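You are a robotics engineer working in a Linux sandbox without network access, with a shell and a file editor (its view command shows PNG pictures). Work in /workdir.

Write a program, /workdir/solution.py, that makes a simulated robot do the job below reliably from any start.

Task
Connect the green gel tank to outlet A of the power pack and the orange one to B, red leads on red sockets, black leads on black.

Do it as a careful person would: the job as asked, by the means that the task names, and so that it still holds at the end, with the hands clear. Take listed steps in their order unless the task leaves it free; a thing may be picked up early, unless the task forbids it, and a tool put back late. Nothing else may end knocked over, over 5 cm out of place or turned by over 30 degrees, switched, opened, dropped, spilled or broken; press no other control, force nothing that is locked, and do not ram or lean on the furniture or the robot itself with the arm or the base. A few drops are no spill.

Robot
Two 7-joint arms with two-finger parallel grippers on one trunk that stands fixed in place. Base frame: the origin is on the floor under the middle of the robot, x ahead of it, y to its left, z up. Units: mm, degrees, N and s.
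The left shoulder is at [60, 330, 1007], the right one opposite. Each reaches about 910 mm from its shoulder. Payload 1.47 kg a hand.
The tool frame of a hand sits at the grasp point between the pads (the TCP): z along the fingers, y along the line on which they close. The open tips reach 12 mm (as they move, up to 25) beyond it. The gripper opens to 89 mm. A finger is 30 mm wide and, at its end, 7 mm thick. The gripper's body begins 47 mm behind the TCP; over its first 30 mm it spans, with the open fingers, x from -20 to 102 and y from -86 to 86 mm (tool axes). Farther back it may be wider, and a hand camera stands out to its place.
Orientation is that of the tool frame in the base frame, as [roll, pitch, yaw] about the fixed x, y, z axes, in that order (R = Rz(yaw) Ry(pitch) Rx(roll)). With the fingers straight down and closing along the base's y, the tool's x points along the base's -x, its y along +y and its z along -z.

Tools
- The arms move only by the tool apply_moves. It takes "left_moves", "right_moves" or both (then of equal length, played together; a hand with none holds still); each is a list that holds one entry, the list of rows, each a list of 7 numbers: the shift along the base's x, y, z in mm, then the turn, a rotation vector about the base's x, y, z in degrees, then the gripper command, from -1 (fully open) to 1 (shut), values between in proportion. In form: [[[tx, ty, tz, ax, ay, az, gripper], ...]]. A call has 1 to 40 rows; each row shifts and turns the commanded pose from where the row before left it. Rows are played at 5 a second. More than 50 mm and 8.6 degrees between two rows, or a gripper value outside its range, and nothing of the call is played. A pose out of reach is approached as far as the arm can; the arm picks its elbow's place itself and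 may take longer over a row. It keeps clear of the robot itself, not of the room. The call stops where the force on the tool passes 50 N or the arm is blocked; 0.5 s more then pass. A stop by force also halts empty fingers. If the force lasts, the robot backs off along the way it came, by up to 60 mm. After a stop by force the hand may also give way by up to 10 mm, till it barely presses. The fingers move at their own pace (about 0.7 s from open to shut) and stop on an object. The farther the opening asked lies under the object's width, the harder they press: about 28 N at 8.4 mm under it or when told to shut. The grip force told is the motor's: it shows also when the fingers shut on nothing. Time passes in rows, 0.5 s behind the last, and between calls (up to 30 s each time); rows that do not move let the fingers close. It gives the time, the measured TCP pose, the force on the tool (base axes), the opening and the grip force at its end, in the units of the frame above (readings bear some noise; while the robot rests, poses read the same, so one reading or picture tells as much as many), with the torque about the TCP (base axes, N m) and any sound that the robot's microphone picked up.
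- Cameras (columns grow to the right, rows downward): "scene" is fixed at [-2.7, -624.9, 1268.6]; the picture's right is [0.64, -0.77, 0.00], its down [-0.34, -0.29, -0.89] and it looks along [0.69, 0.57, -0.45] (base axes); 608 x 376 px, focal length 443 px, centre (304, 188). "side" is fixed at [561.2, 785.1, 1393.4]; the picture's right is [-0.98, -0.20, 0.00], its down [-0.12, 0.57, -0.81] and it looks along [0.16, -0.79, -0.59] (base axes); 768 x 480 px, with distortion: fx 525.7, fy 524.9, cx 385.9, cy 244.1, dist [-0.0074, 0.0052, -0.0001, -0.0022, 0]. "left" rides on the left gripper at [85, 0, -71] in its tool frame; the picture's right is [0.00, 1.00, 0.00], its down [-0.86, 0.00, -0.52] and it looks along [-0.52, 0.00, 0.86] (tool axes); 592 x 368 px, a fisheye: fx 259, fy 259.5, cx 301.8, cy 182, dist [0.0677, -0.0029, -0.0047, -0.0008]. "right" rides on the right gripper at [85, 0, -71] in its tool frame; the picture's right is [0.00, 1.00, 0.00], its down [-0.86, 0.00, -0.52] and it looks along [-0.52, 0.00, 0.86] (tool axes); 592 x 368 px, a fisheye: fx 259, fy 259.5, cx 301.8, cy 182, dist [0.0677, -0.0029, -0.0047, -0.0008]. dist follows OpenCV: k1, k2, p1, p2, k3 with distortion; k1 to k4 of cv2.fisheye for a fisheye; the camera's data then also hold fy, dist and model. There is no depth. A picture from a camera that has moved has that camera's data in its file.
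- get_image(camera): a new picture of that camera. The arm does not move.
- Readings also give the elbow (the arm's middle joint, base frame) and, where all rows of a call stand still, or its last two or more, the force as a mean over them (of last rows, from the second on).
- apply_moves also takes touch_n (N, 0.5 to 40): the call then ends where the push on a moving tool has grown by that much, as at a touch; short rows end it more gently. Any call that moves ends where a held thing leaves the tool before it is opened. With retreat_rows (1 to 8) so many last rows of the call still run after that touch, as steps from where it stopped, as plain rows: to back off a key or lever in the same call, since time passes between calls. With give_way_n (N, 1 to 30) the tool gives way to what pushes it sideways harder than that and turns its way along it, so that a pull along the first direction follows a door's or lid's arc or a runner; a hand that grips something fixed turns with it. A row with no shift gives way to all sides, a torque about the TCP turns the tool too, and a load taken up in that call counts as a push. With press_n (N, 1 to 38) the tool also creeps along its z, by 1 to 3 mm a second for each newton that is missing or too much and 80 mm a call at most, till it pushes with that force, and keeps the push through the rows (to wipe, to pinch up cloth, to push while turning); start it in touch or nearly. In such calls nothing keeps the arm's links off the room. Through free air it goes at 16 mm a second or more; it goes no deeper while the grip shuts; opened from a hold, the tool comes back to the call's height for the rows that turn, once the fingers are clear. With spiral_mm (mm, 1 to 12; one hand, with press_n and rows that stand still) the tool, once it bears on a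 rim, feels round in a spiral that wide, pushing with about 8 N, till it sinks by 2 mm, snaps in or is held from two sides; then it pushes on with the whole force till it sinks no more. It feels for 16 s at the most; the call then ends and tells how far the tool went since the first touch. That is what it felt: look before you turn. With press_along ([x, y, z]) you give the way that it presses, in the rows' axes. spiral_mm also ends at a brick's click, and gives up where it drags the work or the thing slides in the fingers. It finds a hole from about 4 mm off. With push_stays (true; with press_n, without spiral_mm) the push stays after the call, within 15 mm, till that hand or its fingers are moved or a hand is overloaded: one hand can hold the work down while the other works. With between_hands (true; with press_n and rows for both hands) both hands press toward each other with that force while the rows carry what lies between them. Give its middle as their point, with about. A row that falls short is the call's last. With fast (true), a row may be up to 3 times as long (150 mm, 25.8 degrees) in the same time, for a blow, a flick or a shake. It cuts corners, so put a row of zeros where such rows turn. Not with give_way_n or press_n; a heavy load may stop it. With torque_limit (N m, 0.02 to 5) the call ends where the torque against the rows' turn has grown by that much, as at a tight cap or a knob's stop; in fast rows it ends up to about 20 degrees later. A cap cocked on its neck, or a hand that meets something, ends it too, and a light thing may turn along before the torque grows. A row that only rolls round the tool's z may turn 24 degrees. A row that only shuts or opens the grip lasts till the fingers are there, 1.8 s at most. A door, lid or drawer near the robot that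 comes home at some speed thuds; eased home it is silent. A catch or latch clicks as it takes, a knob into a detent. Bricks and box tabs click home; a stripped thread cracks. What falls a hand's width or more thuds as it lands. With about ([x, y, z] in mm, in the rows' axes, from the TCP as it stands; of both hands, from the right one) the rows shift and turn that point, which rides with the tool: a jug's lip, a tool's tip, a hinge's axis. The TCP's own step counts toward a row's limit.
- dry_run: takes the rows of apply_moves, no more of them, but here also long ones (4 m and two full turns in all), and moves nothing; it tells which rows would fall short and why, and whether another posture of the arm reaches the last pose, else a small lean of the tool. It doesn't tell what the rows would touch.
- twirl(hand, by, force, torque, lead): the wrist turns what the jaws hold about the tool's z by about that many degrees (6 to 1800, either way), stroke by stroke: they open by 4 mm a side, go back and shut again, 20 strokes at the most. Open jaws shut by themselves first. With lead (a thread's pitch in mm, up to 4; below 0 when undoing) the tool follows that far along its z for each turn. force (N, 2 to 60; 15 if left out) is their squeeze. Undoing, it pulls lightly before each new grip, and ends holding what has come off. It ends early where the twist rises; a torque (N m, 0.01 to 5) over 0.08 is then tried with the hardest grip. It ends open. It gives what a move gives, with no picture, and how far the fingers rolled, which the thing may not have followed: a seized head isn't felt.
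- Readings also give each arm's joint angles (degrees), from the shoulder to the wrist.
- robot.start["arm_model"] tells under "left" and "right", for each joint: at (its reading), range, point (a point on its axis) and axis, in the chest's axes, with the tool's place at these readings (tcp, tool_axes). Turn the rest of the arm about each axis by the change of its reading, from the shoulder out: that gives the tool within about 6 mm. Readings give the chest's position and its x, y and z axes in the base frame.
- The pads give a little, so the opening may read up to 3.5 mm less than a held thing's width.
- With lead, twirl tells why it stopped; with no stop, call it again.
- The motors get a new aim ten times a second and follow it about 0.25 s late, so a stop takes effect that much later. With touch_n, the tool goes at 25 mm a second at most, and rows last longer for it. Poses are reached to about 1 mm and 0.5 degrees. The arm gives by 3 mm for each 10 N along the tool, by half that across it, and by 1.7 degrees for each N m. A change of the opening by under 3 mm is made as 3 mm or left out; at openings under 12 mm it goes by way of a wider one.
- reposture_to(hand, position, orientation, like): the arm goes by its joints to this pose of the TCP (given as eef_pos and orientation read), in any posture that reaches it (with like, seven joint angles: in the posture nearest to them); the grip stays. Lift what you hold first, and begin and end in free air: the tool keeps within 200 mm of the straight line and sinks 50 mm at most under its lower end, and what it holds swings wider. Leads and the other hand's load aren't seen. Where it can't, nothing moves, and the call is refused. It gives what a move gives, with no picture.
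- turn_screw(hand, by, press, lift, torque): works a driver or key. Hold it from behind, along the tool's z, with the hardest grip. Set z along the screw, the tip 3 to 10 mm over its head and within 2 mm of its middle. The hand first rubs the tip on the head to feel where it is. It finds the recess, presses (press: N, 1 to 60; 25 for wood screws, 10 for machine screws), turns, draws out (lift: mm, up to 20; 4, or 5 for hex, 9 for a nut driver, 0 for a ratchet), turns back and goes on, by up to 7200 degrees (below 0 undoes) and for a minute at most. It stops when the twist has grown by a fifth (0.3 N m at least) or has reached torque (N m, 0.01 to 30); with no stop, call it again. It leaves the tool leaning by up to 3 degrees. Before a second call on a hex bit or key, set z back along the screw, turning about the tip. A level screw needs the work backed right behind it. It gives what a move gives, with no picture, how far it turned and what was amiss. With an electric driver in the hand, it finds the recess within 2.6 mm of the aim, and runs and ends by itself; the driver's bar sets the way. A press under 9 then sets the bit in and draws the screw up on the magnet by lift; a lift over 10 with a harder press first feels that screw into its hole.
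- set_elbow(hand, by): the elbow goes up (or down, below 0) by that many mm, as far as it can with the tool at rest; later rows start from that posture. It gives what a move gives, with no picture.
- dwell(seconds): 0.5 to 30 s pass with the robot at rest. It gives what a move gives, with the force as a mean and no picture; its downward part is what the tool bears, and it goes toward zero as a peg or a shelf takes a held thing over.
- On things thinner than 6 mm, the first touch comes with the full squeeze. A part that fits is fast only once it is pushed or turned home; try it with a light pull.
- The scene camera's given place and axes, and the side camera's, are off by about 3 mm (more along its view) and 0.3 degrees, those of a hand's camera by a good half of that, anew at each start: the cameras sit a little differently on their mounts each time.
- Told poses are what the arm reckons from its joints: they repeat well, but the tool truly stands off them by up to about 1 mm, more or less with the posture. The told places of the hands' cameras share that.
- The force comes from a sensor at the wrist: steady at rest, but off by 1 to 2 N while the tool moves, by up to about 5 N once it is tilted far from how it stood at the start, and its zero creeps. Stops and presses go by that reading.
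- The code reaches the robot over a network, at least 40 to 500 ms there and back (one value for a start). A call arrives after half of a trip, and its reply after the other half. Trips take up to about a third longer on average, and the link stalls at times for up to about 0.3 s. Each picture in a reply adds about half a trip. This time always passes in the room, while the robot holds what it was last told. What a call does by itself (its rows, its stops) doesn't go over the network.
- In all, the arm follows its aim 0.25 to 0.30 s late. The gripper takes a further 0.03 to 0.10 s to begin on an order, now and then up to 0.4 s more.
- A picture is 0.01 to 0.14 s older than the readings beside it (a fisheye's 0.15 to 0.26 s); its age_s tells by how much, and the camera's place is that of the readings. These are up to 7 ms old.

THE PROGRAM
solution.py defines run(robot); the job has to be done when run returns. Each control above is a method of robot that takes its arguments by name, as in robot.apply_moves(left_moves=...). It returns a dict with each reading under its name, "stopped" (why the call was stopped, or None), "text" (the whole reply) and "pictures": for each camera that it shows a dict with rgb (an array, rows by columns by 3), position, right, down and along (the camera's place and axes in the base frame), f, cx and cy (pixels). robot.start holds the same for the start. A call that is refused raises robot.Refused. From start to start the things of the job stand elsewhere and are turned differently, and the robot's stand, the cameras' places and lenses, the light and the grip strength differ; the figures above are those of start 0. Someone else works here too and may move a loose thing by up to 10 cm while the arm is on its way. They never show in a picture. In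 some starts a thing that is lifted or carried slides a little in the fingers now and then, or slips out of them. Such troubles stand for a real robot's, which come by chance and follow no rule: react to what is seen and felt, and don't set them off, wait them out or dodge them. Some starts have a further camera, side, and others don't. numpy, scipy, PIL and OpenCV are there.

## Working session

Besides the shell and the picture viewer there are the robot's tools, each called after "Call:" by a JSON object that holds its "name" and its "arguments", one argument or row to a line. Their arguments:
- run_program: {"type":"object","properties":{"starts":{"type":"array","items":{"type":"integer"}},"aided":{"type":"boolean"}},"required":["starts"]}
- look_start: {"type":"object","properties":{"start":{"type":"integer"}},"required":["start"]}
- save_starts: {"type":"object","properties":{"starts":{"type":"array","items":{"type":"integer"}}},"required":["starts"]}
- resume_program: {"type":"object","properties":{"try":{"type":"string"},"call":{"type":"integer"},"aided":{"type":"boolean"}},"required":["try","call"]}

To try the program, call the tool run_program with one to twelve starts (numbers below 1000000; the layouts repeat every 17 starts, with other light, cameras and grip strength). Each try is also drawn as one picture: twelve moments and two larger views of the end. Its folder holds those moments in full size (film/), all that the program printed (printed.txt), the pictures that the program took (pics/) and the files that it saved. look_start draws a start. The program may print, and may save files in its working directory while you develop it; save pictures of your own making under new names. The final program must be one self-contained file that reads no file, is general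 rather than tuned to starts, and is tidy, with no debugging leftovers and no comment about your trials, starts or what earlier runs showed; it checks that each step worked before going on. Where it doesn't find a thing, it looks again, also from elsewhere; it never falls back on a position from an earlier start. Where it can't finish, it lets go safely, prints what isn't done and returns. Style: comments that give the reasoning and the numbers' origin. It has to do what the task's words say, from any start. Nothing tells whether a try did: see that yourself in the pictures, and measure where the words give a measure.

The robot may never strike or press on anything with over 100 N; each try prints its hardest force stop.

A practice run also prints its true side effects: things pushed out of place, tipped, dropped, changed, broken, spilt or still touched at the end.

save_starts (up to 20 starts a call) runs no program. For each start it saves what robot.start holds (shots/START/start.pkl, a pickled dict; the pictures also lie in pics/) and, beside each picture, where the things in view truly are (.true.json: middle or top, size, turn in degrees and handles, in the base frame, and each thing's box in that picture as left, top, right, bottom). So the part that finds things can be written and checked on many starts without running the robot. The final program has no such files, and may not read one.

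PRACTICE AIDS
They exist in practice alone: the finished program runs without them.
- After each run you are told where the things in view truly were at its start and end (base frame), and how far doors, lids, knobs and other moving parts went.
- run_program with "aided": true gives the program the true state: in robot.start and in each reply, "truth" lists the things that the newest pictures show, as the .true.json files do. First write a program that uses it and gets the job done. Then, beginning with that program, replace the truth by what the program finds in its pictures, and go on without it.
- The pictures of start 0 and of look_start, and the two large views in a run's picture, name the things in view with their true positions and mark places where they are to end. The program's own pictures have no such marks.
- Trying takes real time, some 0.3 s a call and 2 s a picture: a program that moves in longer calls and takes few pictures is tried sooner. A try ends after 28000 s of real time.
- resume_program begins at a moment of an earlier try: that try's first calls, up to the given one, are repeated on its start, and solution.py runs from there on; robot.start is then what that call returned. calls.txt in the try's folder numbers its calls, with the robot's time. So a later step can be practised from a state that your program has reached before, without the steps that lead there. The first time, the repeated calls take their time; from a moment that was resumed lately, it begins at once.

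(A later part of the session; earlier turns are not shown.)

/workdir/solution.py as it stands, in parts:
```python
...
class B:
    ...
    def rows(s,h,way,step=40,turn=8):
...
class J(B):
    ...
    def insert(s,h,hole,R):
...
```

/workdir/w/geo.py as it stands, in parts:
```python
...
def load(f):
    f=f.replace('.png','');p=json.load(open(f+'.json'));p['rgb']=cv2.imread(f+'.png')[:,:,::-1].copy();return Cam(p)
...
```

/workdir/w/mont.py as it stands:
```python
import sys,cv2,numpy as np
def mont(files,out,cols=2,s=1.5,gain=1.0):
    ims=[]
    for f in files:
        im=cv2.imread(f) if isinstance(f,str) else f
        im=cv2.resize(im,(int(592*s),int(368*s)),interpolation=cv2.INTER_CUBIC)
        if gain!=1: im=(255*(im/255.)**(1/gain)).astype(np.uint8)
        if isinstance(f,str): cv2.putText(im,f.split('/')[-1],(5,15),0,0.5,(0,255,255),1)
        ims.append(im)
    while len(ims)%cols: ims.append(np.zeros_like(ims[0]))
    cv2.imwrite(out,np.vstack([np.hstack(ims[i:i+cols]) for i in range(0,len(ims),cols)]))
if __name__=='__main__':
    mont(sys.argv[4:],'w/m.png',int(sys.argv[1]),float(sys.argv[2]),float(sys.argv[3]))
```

```bash
cd /workdir; grep -E "PUSH|face|rest|^red|^black|Error|stopped in" runs/007_start3/printed.txt | grep -v "changed by as much" | cut -c1-150 | head -120
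```

```text
red tank [{'name': 'red banana plug', 'centre': [650.0, 323.0, 746.0], 'size': [12.0, 12.0, 58.0], 'yaw': -91.0, 'tilt': 90, 'foot_top_z': [740.0, 752
   face at 0.7340256732625221
   PUSH f 2 adv 1 depth 1.2 F [ 0.9 -0.4  0.5] None [([721.0, 40.0, 787.0], -90.0)]
   PUSH f 2 adv 2.5 depth 3.8 F [ 1.6 -1.4  2.6] None [([721.0, 40.0, 787.0], -90.0)]
   PUSH f 2 adv 2.5 depth 5.0 F [ 3.6  0.2 -0.6] None [([721.0, 40.0, 787.0], -90.0)]
   PUSH f 2 adv 2.5 depth 7.1 F [ 3.8  0.2 -0.5] None [([721.0, 40.0, 787.0], -90.0)]
   PUSH f 2 adv 2.5 depth 8.3 F [ 3.7 -0.1 -0.7] None [([721.0, 40.0, 787.0], -90.0)]
   PUSH f 2 adv 2.5 depth 9.5 F [ 5.   0.4 -1.2] None [([721.0, 40.0, 787.0], -90.0)]
   PUSH f 6 adv 0.5 depth 10.1 F [ 7.1  0.8 -2. ] None [([721.0, 40.0, 787.0], -90.0)]
   PUSH f 10 adv 0.5 depth 10.7 F [ 9.2 -0.5  1. ] None [([721.0, 40.0, 787.0], -90.0)]
   PUSH f 14 adv 0.5 depth 12.1 F [13.1  0.  -0.6] None [([721.0, 40.0, 787.0], -90.0)]
   PUSH f 14 adv 2.5 depth 15.2 F [11.8 -1.2  1.3] snap [([721.0, 40.0, 787.0], -90.0)]
   rest 15.43181621920894 [-3.3  0.4 -0.5  0.   0.1 -0.1]
red pack [{'name': 'red banana plug', 'centre': [646.0, 320.0, 746.0], 'size': [12.0, 12.0, 58.0], 'yaw': -106.0, 'tilt': 90, 'foot_top_z': [738.0, 75
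   face at 0.04858968460905544
   PUSH f 2 adv 1 depth 0.5 F [ 0.  -0.2 -0.1] None [([721.0, 40.0, 787.0], -90.0)]
   PUSH f 2 adv 2.5 depth 2.3 F [ 2.2 -1.4  2. ] None [([721.0, 40.0, 787.0], -90.0)]
   PUSH f 2 adv 2.5 depth 4.9 F [ 2.8 -0.2  1.4] None [([721.0, 40.0, 787.0], -90.0)]
   PUSH f 2 adv 2.5 depth 6.3 F [ 3.4  0.3 -0.8] None [([721.0, 40.0, 787.0], -90.0)]
   PUSH f 2 adv 2.5 depth 8.9 F [3.2 0.  0.1] None [([721.0, 40.0, 787.0], -90.0)]
   PUSH f 2 adv 2.5 depth 10.2 F [ 4.4  0.3 -1.3] None [([721.0, 40.0, 787.0], -90.0)]
   PUSH f 6 adv 0.5 depth 10.6 F [6.8 0.4 0.2] None [([721.0, 40.0, 787.0], -90.0)]
   PUSH f 10 adv 0.5 depth 11.5 F [ 8.9  0.4 -0.5] None [([721.0, 40.0, 787.0], -90.0)]
   PUSH f 10 adv 2.5 depth 13.9 F [10.7  0.5 -0.6] None [([721.0, 40.0, 787.0], -90.0)]
   PUSH f 10 adv 2.5 depth 15.8 F [10.7  0.8  0.1] snap [([721.0, 40.0, 787.0], -90.0)]
   rest 15.851036032449542 [ 1.5  0.5  0.3  0.  -0.   0. ]
black tank [{'name': 'black banana plug', 'centre': [606.0, 417.0, 746.0], 'size': [12.0, 12.0, 58.0], 'yaw': -97.0, 'tilt': 90, 'foot_top_z': [740.0,
   face at -0.10000000000002274
   PUSH f 2 adv 1 depth 1.0 F [ 0.5 -0.2 -0.2] None [([721.0, 40.0, 787.0], -90.0)]
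   PUSH f 2 adv 2.5 depth 4.6 F [ 2.1 -0.1 -0.4] None [([721.0, 40.0, 787.0], -90.0)]
   PUSH f 2 adv 2.5 depth 7.6 F [ 1.8  0.2 -0.8] None [([721.0, 40.0, 787.0], -90.0)]
   PUSH f 2 adv 2.5 depth 9.4 F [ 3.3  0.  -0.3] None [([721.0, 40.0, 787.0], -90.0)]
   PUSH f 2 adv 2.5 depth 9.8 F [ 4.3  0.7 -0.7] None [([721.0, 40.0, 787.0], -90.0)]
   PUSH f 6 adv 0.5 depth 11.0 F [ 6.2  0.3 -0.5] None [([721.0, 40.0, 787.0], -90.0)]
   PUSH f 6 adv 2.5 depth 11.5 F [ 7.7  0.3 -0.8] None [([721.0, 40.0, 787.0], -90.0)]
   PUSH f 10 adv 0.5 depth 14.4 F [ 7.  -1.4  2.3] None [([721.0, 40.0, 787.0], -90.0)]
   PUSH f 10 adv 2.5 depth 16.0 F [11.3  0.4 -1.1] snap [([721.0, 40.0, 787.0], -90.0)]
   rest 16.0 [ 1.3  0.1 -3.5  0.   0.   0. ]
black pack [{'name': 'black banana plug', 'centre': [622.0, 469.0, 746.0], 'size': [12.0, 12.0, 58.0], 'yaw': 45.0, 'tilt': 90, 'foot_top_z': [738.0, 
left t 180.3 [598.6, 190.8, 887.9] [-177.9, 3.0, -166.3] F [-1.4, 2.1, 2.7] w 11.2 27.7 J [69.9, 96.2, -113.0, 101.4, 94.9, 111.4, 164.9] stopped in r
left t 182.7 [602.2, 164.8, 888.3] [-178.0, 3.8, -171.0] F [-1.8, 4.0, 5.0] w 11.2 28.2 J [71.3, 96.3, -113.1, 99.6, 95.9, 110.7, 163.7] stopped in ro
   face at -7.564305447392826
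left t 195.9 [599.5, 125.4, 842.8] [178.5, 2.2, -177.9] F [0.8, 3.1, 4.7] w 11.2 28.3 J [75.4, 96.2, -106.8, 96.0, 93.8, 104.7, 162.9] stopped in row 
left t 201.5 [602.2, 113.7, 837.7] [178.5, 2.3, -178.2] F [-2.9, 1.5, 6.5] w 11.2 28.0 J [75.5, 96.4, -106.4, 94.6, 94.4, 104.1, 164.2] stopped in row
   PUSH f 2 adv 1 depth -0.5 F [3.7 0.2 0.6] None [([721.0, 35.0, 787.0], -87.0)]
   PUSH f 6 adv 0.5 depth 0.0 F [5. 0. 0.] None [([721.0, 35.0, 787.0], -87.0)]
   PUSH f 10 adv 0.5 depth 1.5 F [ 9.5 -0.3 -0.2] None [([721.0, 35.0, 787.0], -87.0)]
   PUSH f 10 adv 2.5 depth 2.5 F [12.2 -0.4 -1.4] None [([721.0, 35.0, 787.0], -87.0)]
   PUSH f 14 adv 0.5 depth 2.9 F [14.7  0.3 -0.9] None [([721.0, 35.0, 787.0], -87.0)]
   PUSH f 18 adv 0.5 depth 3.8 F [16.5 -0.6 -0.7] None [([722.0, 35.0, 787.0], -87.0)]
   PUSH f 18 adv 2.5 depth 6.4 F [19.6  1.4 -1.9] None [([723.0, 36.0, 788.0], -87.0)]
   PUSH f 18 adv 2.5 depth 8.5 F [18.9 -0.2 -0.7] None [([724.0, 36.0, 789.0], -88.0)]
   PUSH f 18 adv 2.5 depth 10.1 F [19.4  0.4 -0.3] None [([725.0, 37.0, 789.0], -89.0)]
   PUSH f 18 adv 2.5 depth 15.2 F [10.4 -0.1  1.6] None [([729.0, 38.0, 787.0], -91.0)]
   PUSH f 18 adv 2.5 depth 19.6 F [15.1 -0.1  0.5] None [([731.0, 38.0, 787.0], -92.0)]
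   PUSH f 18 adv 2.5 depth 22.6 F [15.2  1.6  0.5] None [([732.0, 39.0, 787.0], -93.0)]
   PUSH f 18 adv 2.5 depth 26.2 F [15.9  0.4  0.7] None [([734.0, 40.0, 787.0], -94.0)]
   PUSH f 18 adv 2.5 depth 29.8 F [14.   1.7  1. ] None [([736.0, 40.0, 787.0], -95.0)]
   PUSH f 18 adv 2.5 depth 33.5 F [16.   0.9 -0.8] None [([738.0, 41.0, 787.0], -97.0)]
   PUSH f 18 adv 2.5 depth 38.5 F [11.9  1.8  1.7] None [([741.0, 41.0, 787.0], -98.0)]
   PUSH f 18 adv 2.5 depth 42.5 F [13.8  1.5  0.8] None [([743.0, 42.0, 787.0], -99.0)]
   PUSH f 18 adv 2.5 depth 47.0 F [12.6  1.1  0.9] None [([745.0, 43.0, 787.0], -101.0)]
   PUSH f 18 adv 2.5 depth 50.9 F [13.9  0.8  0.6] None [([747.0, 43.0, 787.0], -102.0)]
   PUSH f 18 adv 2.5 depth 55.5 F [12.   1.4  1.2] None [([749.0, 44.0, 787.0], -104.0)]
   rest 54.85047291302385 [-0.2  0.6  0.7  0.   0.1  0.2]
red tank [{'name': 'red banana plug', 'centre': [588.0, -349.0, 746.0], 'size': [12.0, 12.0, 58.0], 'yaw': -87.0, 'tilt': 90, 'foot_top_z': [740.0, 75
   face at 0.2999999999999545
   PUSH f 2 adv 1 depth 0.2 F [ 3.1  0.  -0.7] None [([749.0, 44.0, 787.0], -104.0)]
   PUSH f 2 adv 2.5 depth 0.3 F [ 6.1 -0.7 -0.7] None [([749.0, 44.0, 787.0], -104.0)]
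   PUSH f 6 adv 0.5 depth 0.6 F [7.2 0.1 0.3] None [([749.0, 44.0, 787.0], -104.0)]
   PUSH f 10 adv 0.5 depth 3.6 F [3.3 3.3 4.6] None [([749.0, 44.0, 787.0], -104.0)]
   PUSH f 10 adv 2.5 depth 8.3 F [5.2 0.1 1.9] None [([749.0, 44.0, 787.0], -104.0)]
   PUSH f 10 adv 2.5 depth 10.3 F [11.5  0.2  1.1] None [([749.0, 44.0, 787.0], -104.0)]
   PUSH f 10 adv 2.5 depth 11.0 F [14.9 -0.8 -2.5] None [([749.0, 44.0, 787.0], -104.0)]
   PUSH f 14 adv 0.5 depth 11.0 F [15.3 -1.1 -1.7] None [([749.0, 44.0, 787.0], -104.0)]
   PUSH f 18 adv 0.5 depth 11.7 F [15.5  1.3  2.2] None [([749.0, 44.0, 787.0], -104.0)]
   PUSH f 22 adv 0.5 depth 16.1 F [16.8  1.1  2.7] snap [([749.0, 44.0, 787.0], -104.0)]
   rest 16.039411412185927 [-0.9 -0.3 -1.4 -0.1  0.1  0. ]
red pack [{'name': 'red banana plug', 'centre': [592.0, -404.0, 746.0], 'size': [12.0, 12.0, 58.0], 'yaw': -35.0, 'tilt': 90, 'foot_top_z': [738.0, 75
   face at 0.7878585030078967
   PUSH f 2 adv 1 depth 1.0 F [ 1.7 -0.5  0.5] None [([749.0, 44.0, 787.0], -104.0)]
   PUSH f 2 adv 2.5 depth 3.6 F [1.9 0.5 3.1] None [([750.0, 44.0, 787.0], -104.0)]
   PUSH f 2 adv 2.5 depth 5.2 F [ 3.4 -0.4  0.1] None [([750.0, 44.0, 787.0], -104.0)]
   PUSH f 2 adv 2.5 depth 6.0 F [ 5.3 -1.3 -0.5] None [([750.0, 44.0, 787.0], -104.0)]
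   PUSH f 6 adv 0.5 depth 8.4 F [3.1 1.3 0.6] None [([750.0, 44.0, 787.0], -104.0)]
   PUSH f 6 adv 2.5 depth 10.3 F [ 7.2 -1.1 -1.2] None [([750.0, 44.0, 787.0], -104.0)]
   PUSH f 6 adv 2.5 depth 10.9 F [ 9.4 -1.1  0.1] None [([750.0, 44.0, 787.0], -104.0)]
   PUSH f 10 adv 0.5 depth 11.3 F [10.8 -1.4 -0.3] None [([750.0, 44.0, 787.0], -104.0)]
   PUSH f 14 adv 0.5 depth 14.2 F [9.4 1.  0.8] None [([751.0, 43.0, 787.0], -103.0)]
   PUSH f 14 adv 2.5 depth 18.1 F [14.5 -4.4 -1.2] None [([753.0, 42.0, 787.0], -101.0)]
   PUSH f 14 adv 2.5 depth 21.1 F [13.7 -2.6  0.4] None [([754.0, 41.0, 787.0], -100.0)]
   PUSH f 14 adv 2.5 depth 22.7 F [15.9 -3.2 -1.3] None [([755.0, 41.0, 787.0], -100.0)]
   PUSH f 14 adv 2.5 depth 24.9 F [16.3 -2.9 -0.8] None [([757.0, 40.0, 787.0], -99.0)]
   PUSH f 18 adv 0.5 depth 26.6 F [17.3 -3.1 -1.5] None [([758.0, 40.0, 787.0], -99.0)]
   PUSH f 18 adv 2.5 depth 32.0 F [15.1 -3.6 -0.1] None [([761.0, 39.0, 787.0], -98.0)]
   PUSH f 18 adv 2.5 depth 37.8 F [13.2 -1.2  2.2] None [([765.0, 37.0, 787.0], -97.0)]
   PUSH f 18 adv 2.5 depth 43.2 F [15.8 -4.5 -0.3] None [([768.0, 36.0, 787.0], -95.0)]
   PUSH f 18 adv 2.5 depth 47.6 F [14.7 -1.9  0.5] None [([770.0, 35.0, 787.0], -94.0)]
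   PUSH f 18 adv 2.5 depth 53.5 F [14.9 -3.7 -0.8] None [([774.0, 34.0, 787.0], -93.0)]
   PUSH f 18 adv 2.5 depth 57.5 F [15.  -1.9  1.6] None [([776.0, 33.0, 787.0], -92.0)]
   rest 57.592984123192515 [-1.9 -2.8  2.3 -0.1 -0.   0.7]
black tank [{'name': 'black banana plug', 'centre': [643.0, -257.0, 746.0], 'size': [12.0, 12.0, 58.0], 'yaw': -91.0, 'tilt': 90, 'foot_top_z': [740.0
   face at -0.2999999999999545
   PUSH f 2 adv 1 depth 1.4 F [ 0.4 -0.2  0.2] None [([776.0, 33.0, 787.0], -92.0)]
   PUSH f 2 adv 2.5 depth 4.2 F [ 2.7 -0.3  1.6] None [([776.0, 33.0, 787.0], -92.0)]
   PUSH f 2 adv 2.5 depth 4.8 F [ 3.6 -0.2 -0.1] None [([776.0, 33.0, 787.0], -92.0)]
   PUSH f 6 adv 0.5 depth 5.5 F [ 6.6 -0.9 -1.3] None [([776.0, 33.0, 787.0], -92.0)]
   PUSH f 6 adv 2.5 depth 9.3 F [3.9 0.6 2. ] None [([776.0, 33.0, 787.0], -92.0)]
   PUSH f 6 adv 2.5 depth 10.5 F [ 9.4 -1.6 -2.8] None [([776.0, 33.0, 787.0], -92.0)]
   PUSH f 10 adv 0.5 depth 10.6 F [9.2 1.4 1.2] None [([776.0, 33.0, 787.0], -92.0)]
   PUSH f 14 adv 0.5 depth 11.8 F [15.  -1.7 -1.7] None [([776.0, 33.0, 787.0], -92.0)]
   PUSH f 14 adv 2.5 depth 12.0 F [16.  -1.1 -1.2] None [([776.0, 33.0, 787.0], -92.0)]
   PUSH f 18 adv 0.5 depth 16.1 F [13.4  1.4  2.6] snap [([776.0, 33.0, 787.0], -92.0)]
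   rest 15.92817504285506 [-1.2  0.  -2.9 -0.1  0.  -0. ]
black pack [{'name': 'black banana plug', 'centre': [643.0, -258.0, 746.0], 'size': [12.0, 12.0, 58.0], 'yaw': -66.0, 'tilt': 90, 'foot_top_z': [738.0
   face at 0.43627143852174405
   PUSH f 2 adv 1 depth 0.2 F [ 5.2 -0.8 -1.1] None [([776.0, 33.0, 787.0], -92.0)]
   PUSH f 6 adv 0.5 depth 0.1 F [ 4.9 -0.1 -0.3] None [([776.0, 33.0, 787.0], -92.0)]
   PUSH f 10 adv 0.5 depth 0.1 F [13.  -1.9  0. ] None [([776.0, 33.0, 787.0], -92.0)]
   PUSH f 14 adv 0.5 depth 0.2 F [13.1  0.1 -0.9] None [([776.0, 33.0, 787.0], -92.0)]
```

```bash
cd /workdir
grep -n "black pack" runs/007_start3/printed.txt | cut -c1-60; awk '/^black pack/{c++} c==1' runs/007_start3/printed.txt | head -34 | cut -c1-260; ls runs/007_start3/*.pkl | xargs -n1 basename | tr '\n' ' '
```

```text
193:black pack [{'name': 'black banana plug', 'centre': [622
510:black pack [{'name': 'black banana plug', 'centre': [643
black pack [{'name': 'black banana plug', 'centre': [622.0, 469.0, 746.0], 'size': [12.0, 12.0, 58.0], 'yaw': 45.0, 'tilt': 90, 'foot_top_z': [738.0, 753.0]}]
left t 161.9 [618.2, 473.3, 929.7] [-179.8, 0.0, 135.0] F [-0.1, -0.2, 0.0] w 21.6 0.1 J [-34.2, 24.0, 23.8, 93.7, -10.4, 64.7, 127.3] None [] 3.2s
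shot 031_high 1.0s ['left']
left t 163.3 [617.5, 473.5, 830.7] [-179.8, 0.0, 134.9] F [0.2, -0.4, 0.3] w 21.6 0.2 J [-34.0, 31.1, 22.7, 100.5, -14.6, 51.6, 129.9] None [] 1.0s
shot 032_near 0.9s ['left']
left t 165.4 [617.0, 473.9, 774.2] [-179.8, 0.0, 134.9] F [0.0, -0.4, 0.3] w 21.6 0.0 J [-32.1, 36.5, 20.0, 101.9, -16.6, 44.8, 131.2] None [] 1.3s
left t 167.7 [617.0, 473.8, 765.1] [-179.8, 0.0, 134.9] F [-0.3, -0.4, 0.7] w 21.1 0.1 J [-31.7, 37.5, 19.4, 101.9, -16.9, 43.7, 131.4] stopped in row 8 (left hand): the force on the tool changed by as much as was asked; the commanded pose now lies on the row'
left t 168.6 [617.3, 473.8, 766.1] [-179.8, 0.0, 134.9] F [0.0, -0.3, 0.0] w 21.6 0.1 J [-31.7, 37.4, 19.5, 101.9, -16.9, 43.8, 131.3] None [] 0.8s
left t 169.7 [617.2, 473.7, 766.1] [-179.8, 0.0, 134.9] F [-0.1, -0.3, 0.1] w 11.2 28.6 J [-31.7, 37.4, 19.5, 101.9, -16.9, 43.8, 131.3] None [] 1.4s
shot 033_held 0.9s ['left']
left t 171.3 [616.8, 473.6, 826.1] [-179.7, 0.0, 134.9] F [-0.1, -0.1, -0.1] w 11.2 28.2 J [-32.3, 31.1, 20.6, 100.8, -13.5, 50.8, 129.2] None [] 3.0s
left t 176.3 [607.9, 357.6, 969.8] [179.9, 0.1, -139.2] F [-0.2, -0.1, 0.1] w 11.2 27.9 J [45.4, 90.8, -122.8, 91.2, 90.1, 122.7, 175.3] None [] 12.5s
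shot 034_packhigh 1.0s ['left']
left t 180.3 [598.6, 190.8, 887.9] [-177.9, 3.0, -166.3] F [-1.4, 2.1, 2.7] w 11.2 27.7 J [69.9, 96.2, -113.0, 101.4, 94.9, 111.4, 164.9] stopped in row 16 (left hand): the force on the tool passed its limit at 59 N (the readings are from after the stop); the 
shot 035_hover 1.5s ['left']
   held [-6.4  0.2 20.3] 87
left t 182.7 [602.2, 164.8, 888.3] [-178.0, 3.8, -171.0] F [-1.8, 4.0, 5.0] w 11.2 28.2 J [71.3, 96.3, -113.1, 99.6, 95.9, 110.7, 163.7] stopped in row 8 (left hand): the force on the tool passed its limit at 54 N (the readings are from after the stop); the co
left t 183.9 [602.0, 166.0, 888.4] [-178.1, 3.8, -171.4] F [-0.3, 2.3, 2.1] w 11.2 27.6 J [71.3, 96.1, -113.0, 99.7, 95.7, 110.6, 163.1] stopped in row 3 (left hand): the force on the tool changed by as much as was asked; the commanded pose now lies on the row
left t 185.5 [601.9, 165.9, 888.5] [-178.0, 3.8, -171.4] F [0.0, 2.4, 1.8] w 11.2 27.8 J [71.4, 96.0, -112.9, 99.7, 95.6, 110.5, 163.1] stopped in row 4 (left hand): the force on the tool changed by as much as was asked; the commanded pose now lies on the row'
left t 186.9 [602.1, 165.6, 888.6] [-178.3, 3.6, -171.8] F [0.1, 2.4, 1.6] w 11.2 27.7 J [71.3, 95.8, -112.8, 99.3, 95.2, 110.4, 162.9] stopped in row 4 (left hand): the force on the tool changed by as much as was asked; the commanded pose now lies on the row'
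   face at -7.564305447392826
left t 195.9 [599.5, 125.4, 842.8] [178.5, 2.2, -177.9] F [0.8, 3.1, 4.7] w 11.2 28.3 J [75.4, 96.2, -106.8, 96.0, 93.8, 104.7, 162.9] stopped in row 37 (left hand): the force on the tool passed its limit at 54 N (the readings are from after the stop); the com
shot 036_close 1.5s ['left']
   held [-6.8 -0.2 20.1] 87
left t 201.5 [602.2, 113.7, 837.7] [178.5, 2.3, -178.2] F [-2.9, 1.5, 6.5] w 11.2 28.0 J [75.5, 96.4, -106.4, 94.6, 94.4, 104.1, 164.2] stopped in row 23 (left hand): the force on the tool passed its limit at 53 N (the readings are from after the stop); the co
left t 202.8 [602.5, 116.9, 840.6] [-180.0, -0.1, 179.9] F [-6.6, 1.7, 5.9] w 11.2 28.3 J [73.3, 94.4, -105.7, 92.6, 93.8, 106.0, 161.7] None [] 4.7s
   PUSH f 2 adv 1 depth -0.5 F [3.7 0.2 0.6] None [([721.0, 35.0, 787.0], -87.0)]
   held [-6.5  0.1 19.6] 89
left t 204.1 [602.9, 116.6, 840.4] [179.8, 0.4, 180.0] F [-7.9, 1.5, 6.5] w 11.2 27.5 J [73.7, 94.6, -105.8, 93.0, 93.9, 105.5, 161.9] None [] 3.2s
   PUSH f 6 adv 0.5 depth 0.0 F [5. 0. 0.] None [([721.0, 35.0, 787.0], -87.0)]
   held [-6.  -0.7 19.4] 88
left t 205.4 [604.5, 116.6, 840.7] [179.6, -0.1, -179.8] F [-12.4, 1.2, 6.7] w 11.2 28.0 J [73.0, 94.3, -105.7, 91.9, 93.5, 105.8, 162.3] None [] 3.3s
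   PUSH f 10 adv 0.5 depth 1.5 F [ 9.5 -0.3 -0.2] None [([721.0, 35.0, 787.0], -87.0)]
   held [-6.5 -0.8 19.7] 89
001_survey.pkl 002_scene.pkl 003_high.pkl 004_near.pkl 005_held.pkl 006_hover.pkl 007_close.pkl 008_seated.pkl 009_after.pkl 010_survey.pkl 011_scene.pkl 012_high.pkl 013_near.pkl 014_held.pkl 015_packhigh.pkl 016_hover.pkl 017_close.pkl 018_seated.pkl 019_after.pkl 020_survey.pkl 021_scene.pkl 022_high.pkl 023_near.pkl 024_held.pkl 025_hover.pkl 026_close.pkl 027_seated.pkl 028_after.pkl 029_survey.pkl 030_scene.pkl 031_high.pkl 032_near.pkl 033_held.pkl 034_packhigh.pkl 035_hover.pkl 036_close.pkl 037_seated.pkl 038_after.pkl 039_survey.pkl 040_scene.pkl 041_high.pkl 042_near.pkl 043_held.pkl 044_hover.pkl 045_close.pkl 046_seated.pkl 047_after.pkl 048_survey.pkl 049_scene.pkl 050_high.pkl 051_near.pkl 052_held.pkl 053_packhigh.pkl 054_hover.pkl 055_close.pkl 056_seated.pkl 057_after.pkl 058_survey.pkl 059_scene.pkl 060_high.pkl 061_near.pkl 062_held.pkl 063_hover.pkl 064_close.pkl 065_seated.pkl 066_after.pkl 067_survey.pkl 068_scene.pkl 069_high.pkl 070_near.pkl 071_held.pkl 072_packhigh.pkl 073_hover.pkl 074_close.pkl 075_seated.pkl 076_after.pkl 077_end.pkl 078_end.pkl 
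```

View /workdir/runs/007_start3/film.png

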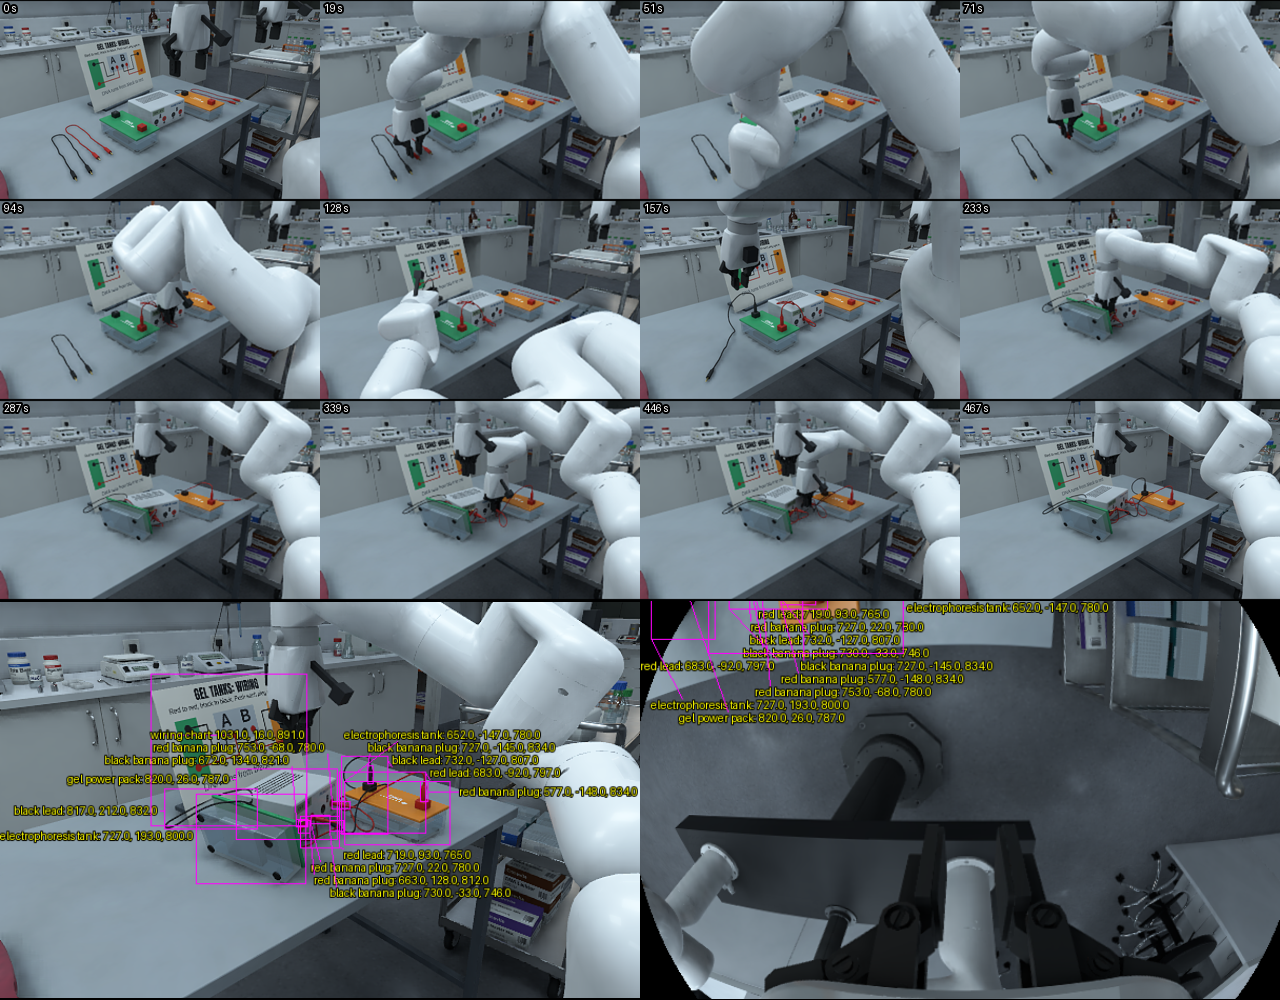

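```bash
cd /workdir; cat > w/pm.py <<'E'
import sys,pickle,glob,cv2,numpy as np
sys.path.insert(0,'w')
from mont import mont
run=sys.argv[1];cols=int(sys.argv[2]);s=float(sys.argv[3]);ims=[]
for k in sys.argv[4:]:
    f=glob.glob(f'runs/{run}*/{int(k):03d}_*.pkl')[0];r=pickle.load(open(f,'rb'))
    im=list(r['pictures'].values())[0]['rgb'][:,:,::-1].copy();cv2.putText(im,f.split('/')[-1][:-4],(5,15),0,0.5,(0,255,255),1);ims.append(im)
mont(ims,'w/m.png',cols,s,1.2)
E
python3 w/pm.py 007 3 1.05 1 3 4 6 7 8 9 10 15 16 17 19
```

```text
(no output)
```

View /workdir/w/m.png

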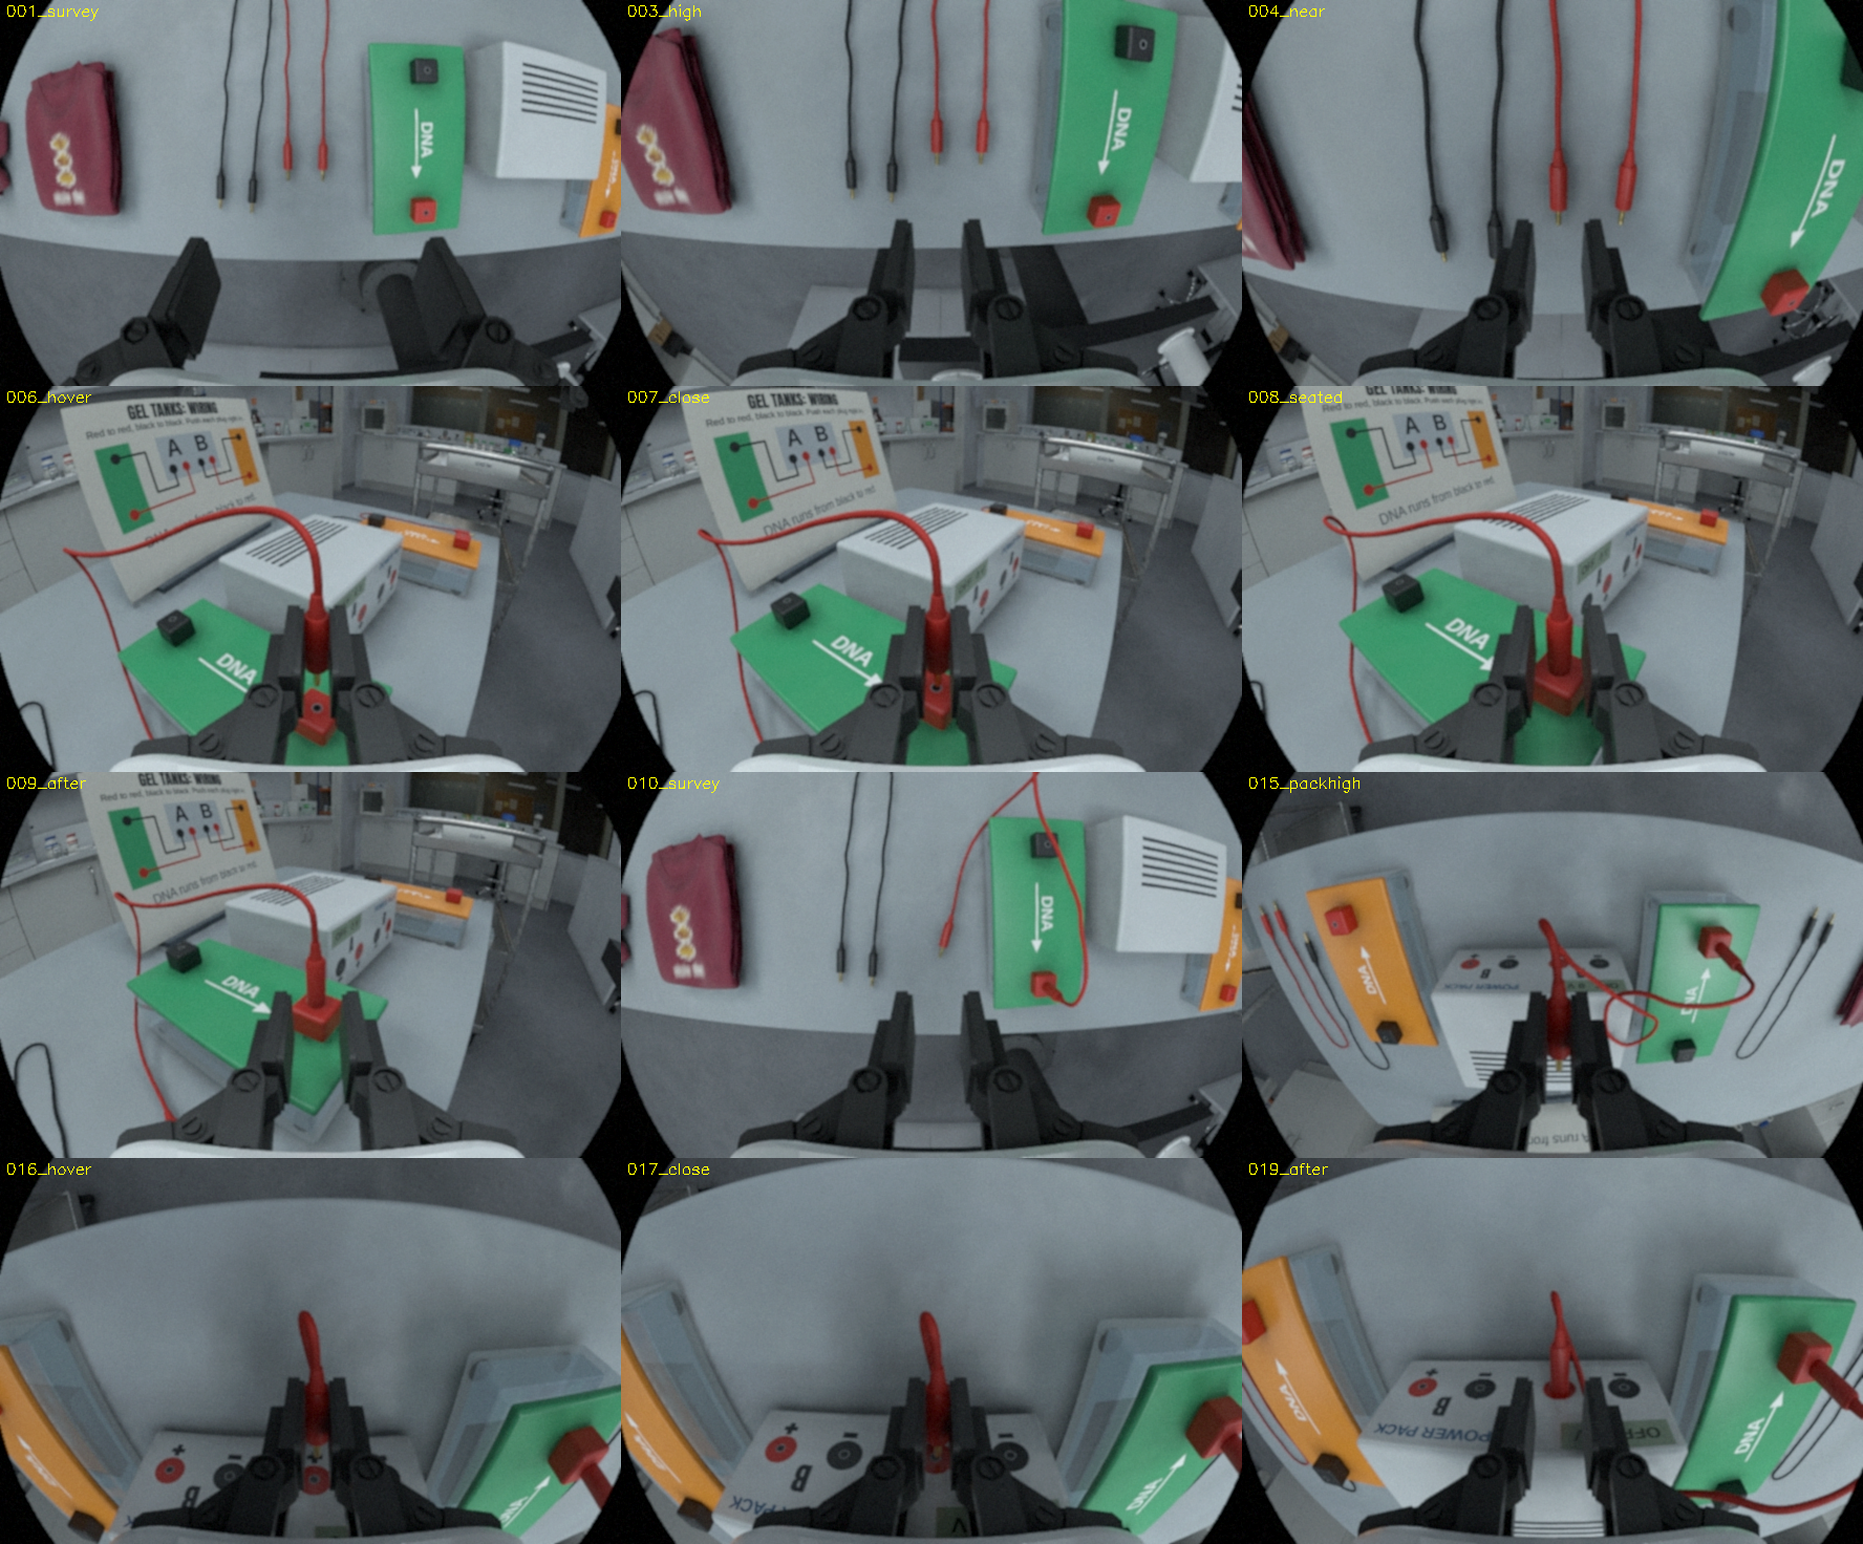

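```bash
cd /workdir
cat > w/t4.py <<'E'
import pickle,glob,cv2,numpy as np
ims=[]
for k in (5,6,7,14,15,16,17,24,25,26,43,44,45,52,53,54,55,62,63,64):
    f=glob.glob(f'runs/007*/{k:03d}_*.pkl')[0];r=pickle.load(open(f,'rb'))
    im=list(r['pictures'].values())[0]['rgb'][190:340,280:325,::-1].copy()
    im=cv2.resize((255*(im/255.)**.7).astype(np.uint8),None,fx=4,fy=4,interpolation=cv2.INTER_CUBIC)
    cv2.putText(im,f.split('/')[-1][:-4],(5,15),0,0.5,(0,255,255),1);ims.append(im)
cv2.imwrite('w/m.png',np.vstack([np.hstack(ims[:10]),np.hstack(ims[10:])]))
E
python3 w/t4.py
```

```text
(no output)
```

View /workdir/w/m.png

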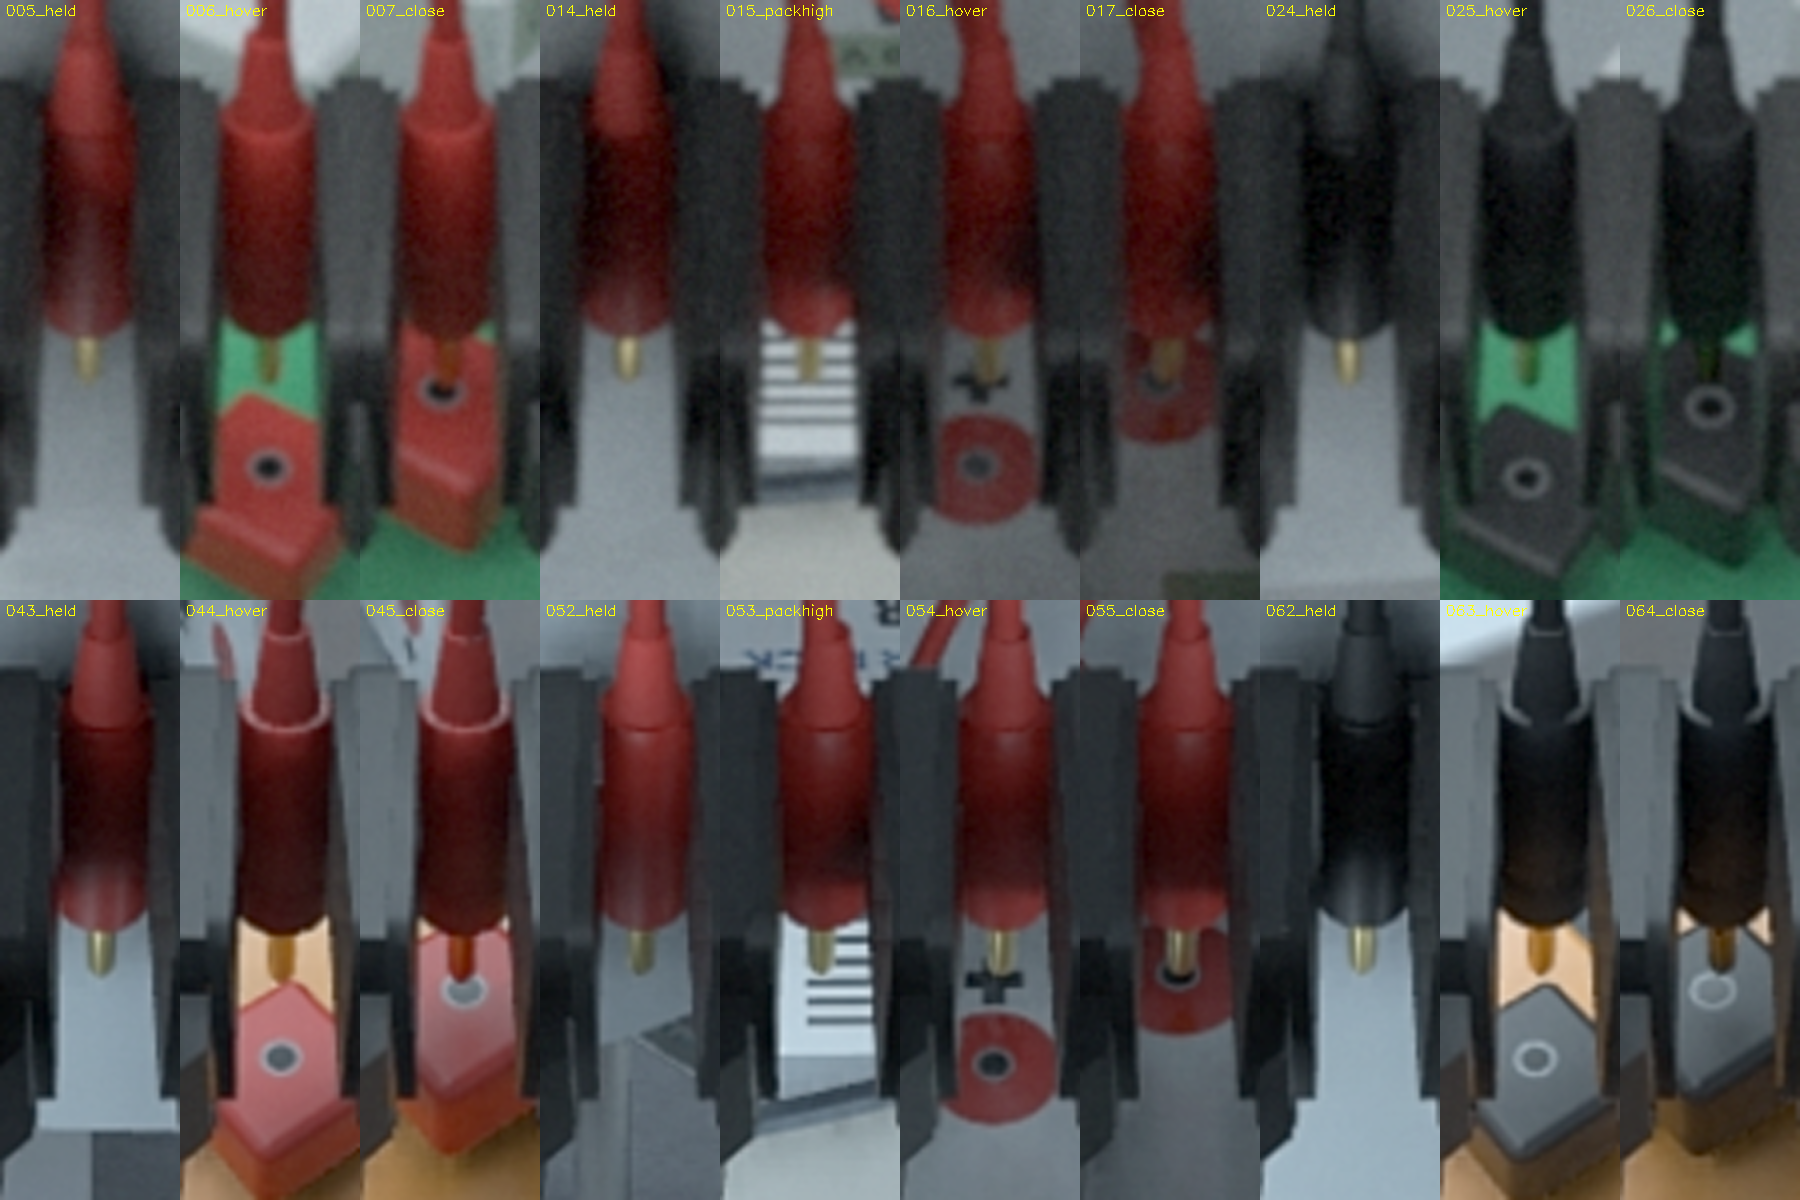

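```bash
cd /workdir
mkdir -p src; cat > w/arm0.py <<'E'
import numpy as np, pickle
from scipy.spatial.transform import Rotation
def axes(ang):
    return Rotation.from_euler('ZYX',[ang[0],-ang[1],ang[2]],degrees=True).as_matrix()*[1,-1,-1]
def heading(d): return np.array([np.cos(np.radians(d)),np.sin(np.radians(d)),0])
class Hand:
    def __init__(s,robot,name):
        s.robot,s.name,s.side=robot,name,1 if name=='left' else -1
        s.last=robot.start;s.g=-1;s.ang=np.array([-180.*s.side,0,0]);s.n=0
    def read(s,k): return np.array(s.last[f'{s.name}_{k}'])
    @property
    def p(s): return s.read('eef_pos')
    @property
    def R(s): return Rotation.from_euler('xyz',s.read('orientation'),degrees=True).as_matrix()
    def go(s,*way,step=45,**k):
        p,R,a=s.p,s.R,s.ang;rows=[]
        for q,b in way:
            q=p if q is None else np.array(q,float);b=a if b is None else np.array(b,float)
            n=max(1,int(np.ceil(max(np.linalg.norm(q-p)/step,np.linalg.norm(b-a)/7.5))))
            for i in range(1,n+1):
                Q=axes(a+(b-a)*i/n);rows.append([*map(float,(q-p)/n),*map(float,Rotation.from_matrix(Q@R.T).as_rotvec(degrees=True)),s.g]);R=Q
            p,a=q,b
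        s.ang=a
        for i in range(0,len(rows),40): s.last=s.robot.apply_moves(**{s.name+'_moves':[rows[i:i+40]]},**k)
        print(s.name,s.last['t'],s.p,'err',(s.p-p).round(1),s.read('joint angles'),s.read('elbow'),s.last['stopped'])
    def look(s,tag):
        r=s.robot.get_image(camera=s.name);pickle.dump(r,open(f'{s.name}_{tag}.pkl','wb'));return r
E
cat w/arm0.py > solution.py; cat >> solution.py <<'E'
def run(robot):
    L,R=Hand(robot,'left'),Hand(robot,'right')
    R.go(([430,-330,1050],None))
    L.go(([520,0,930],None));T=L.look('pack')['truth']
    pack=[t for t in T if 'pack' in t['name']][0];n=heading(pack['yaw']+90);l=heading(pack['yaw']+180);c=np.array([*pack['centre'][:2],782])
    L.g=1-2*12/89
    L.go((c-75*n+68*l-61*n+[0,0,21],[pack['yaw']-90,0,0]));L.look('packhover')
    R.g=1;R.go(([450,-330,1020],[0,20,0]),(c+25*n+[0,0,150],[70,35,0]));R.look('hold')
    R.go((c+25*n+[0,0,90],None))
    pickle.dump(robot.get_image(camera='scene'),open('scene_hold.pkl','wb'))
    R.go((c+25*n+[0,0,200],None),([430,-330,1050],[0,20,0]))
    L.go(([560,L.p[1],1000],None))
    for H in (L,R):
        s=H.side;H.g=-1
        H.go(([640,c[1]+320*s,1020],[0,18,0]));T=H.look('survey')['truth']
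        tank=[t for t in T if 'tank' in t['name'] and s*(t['centre'][1]-c[1])>0][0]
        pl=sorted([t for t in T if 'plug' in t['name'] and s*(t['centre'][1]-c[1])>0],key=lambda t:s*t['centre'][1])
        H.g=1-2*22/89
        for i,t in enumerate((pl[1],pl[2])):
            a=t['yaw']+90;H.go((np.array(t['centre'])-25*heading(a)+[0,0,115],[a,0,0]));H.look(f'near{i}')
        H.g=1-2*12/89
        for k,d in (('red',76),('black',-76)):
            hole=np.array([*tank['centre'][:2],821])+d*heading(tank['yaw'])
            H.go((hole+[0,0,100]-20.5*heading(-55*s),[-55*s,90,0]),(hole+[0,0,61]-20.5*heading(-55*s),None));H.look('hover'+k)
        H.go((H.p+[0,30*s,60],None),([430,330*s,1050],[0,20,0]))
E
```

```text
(no output)
```

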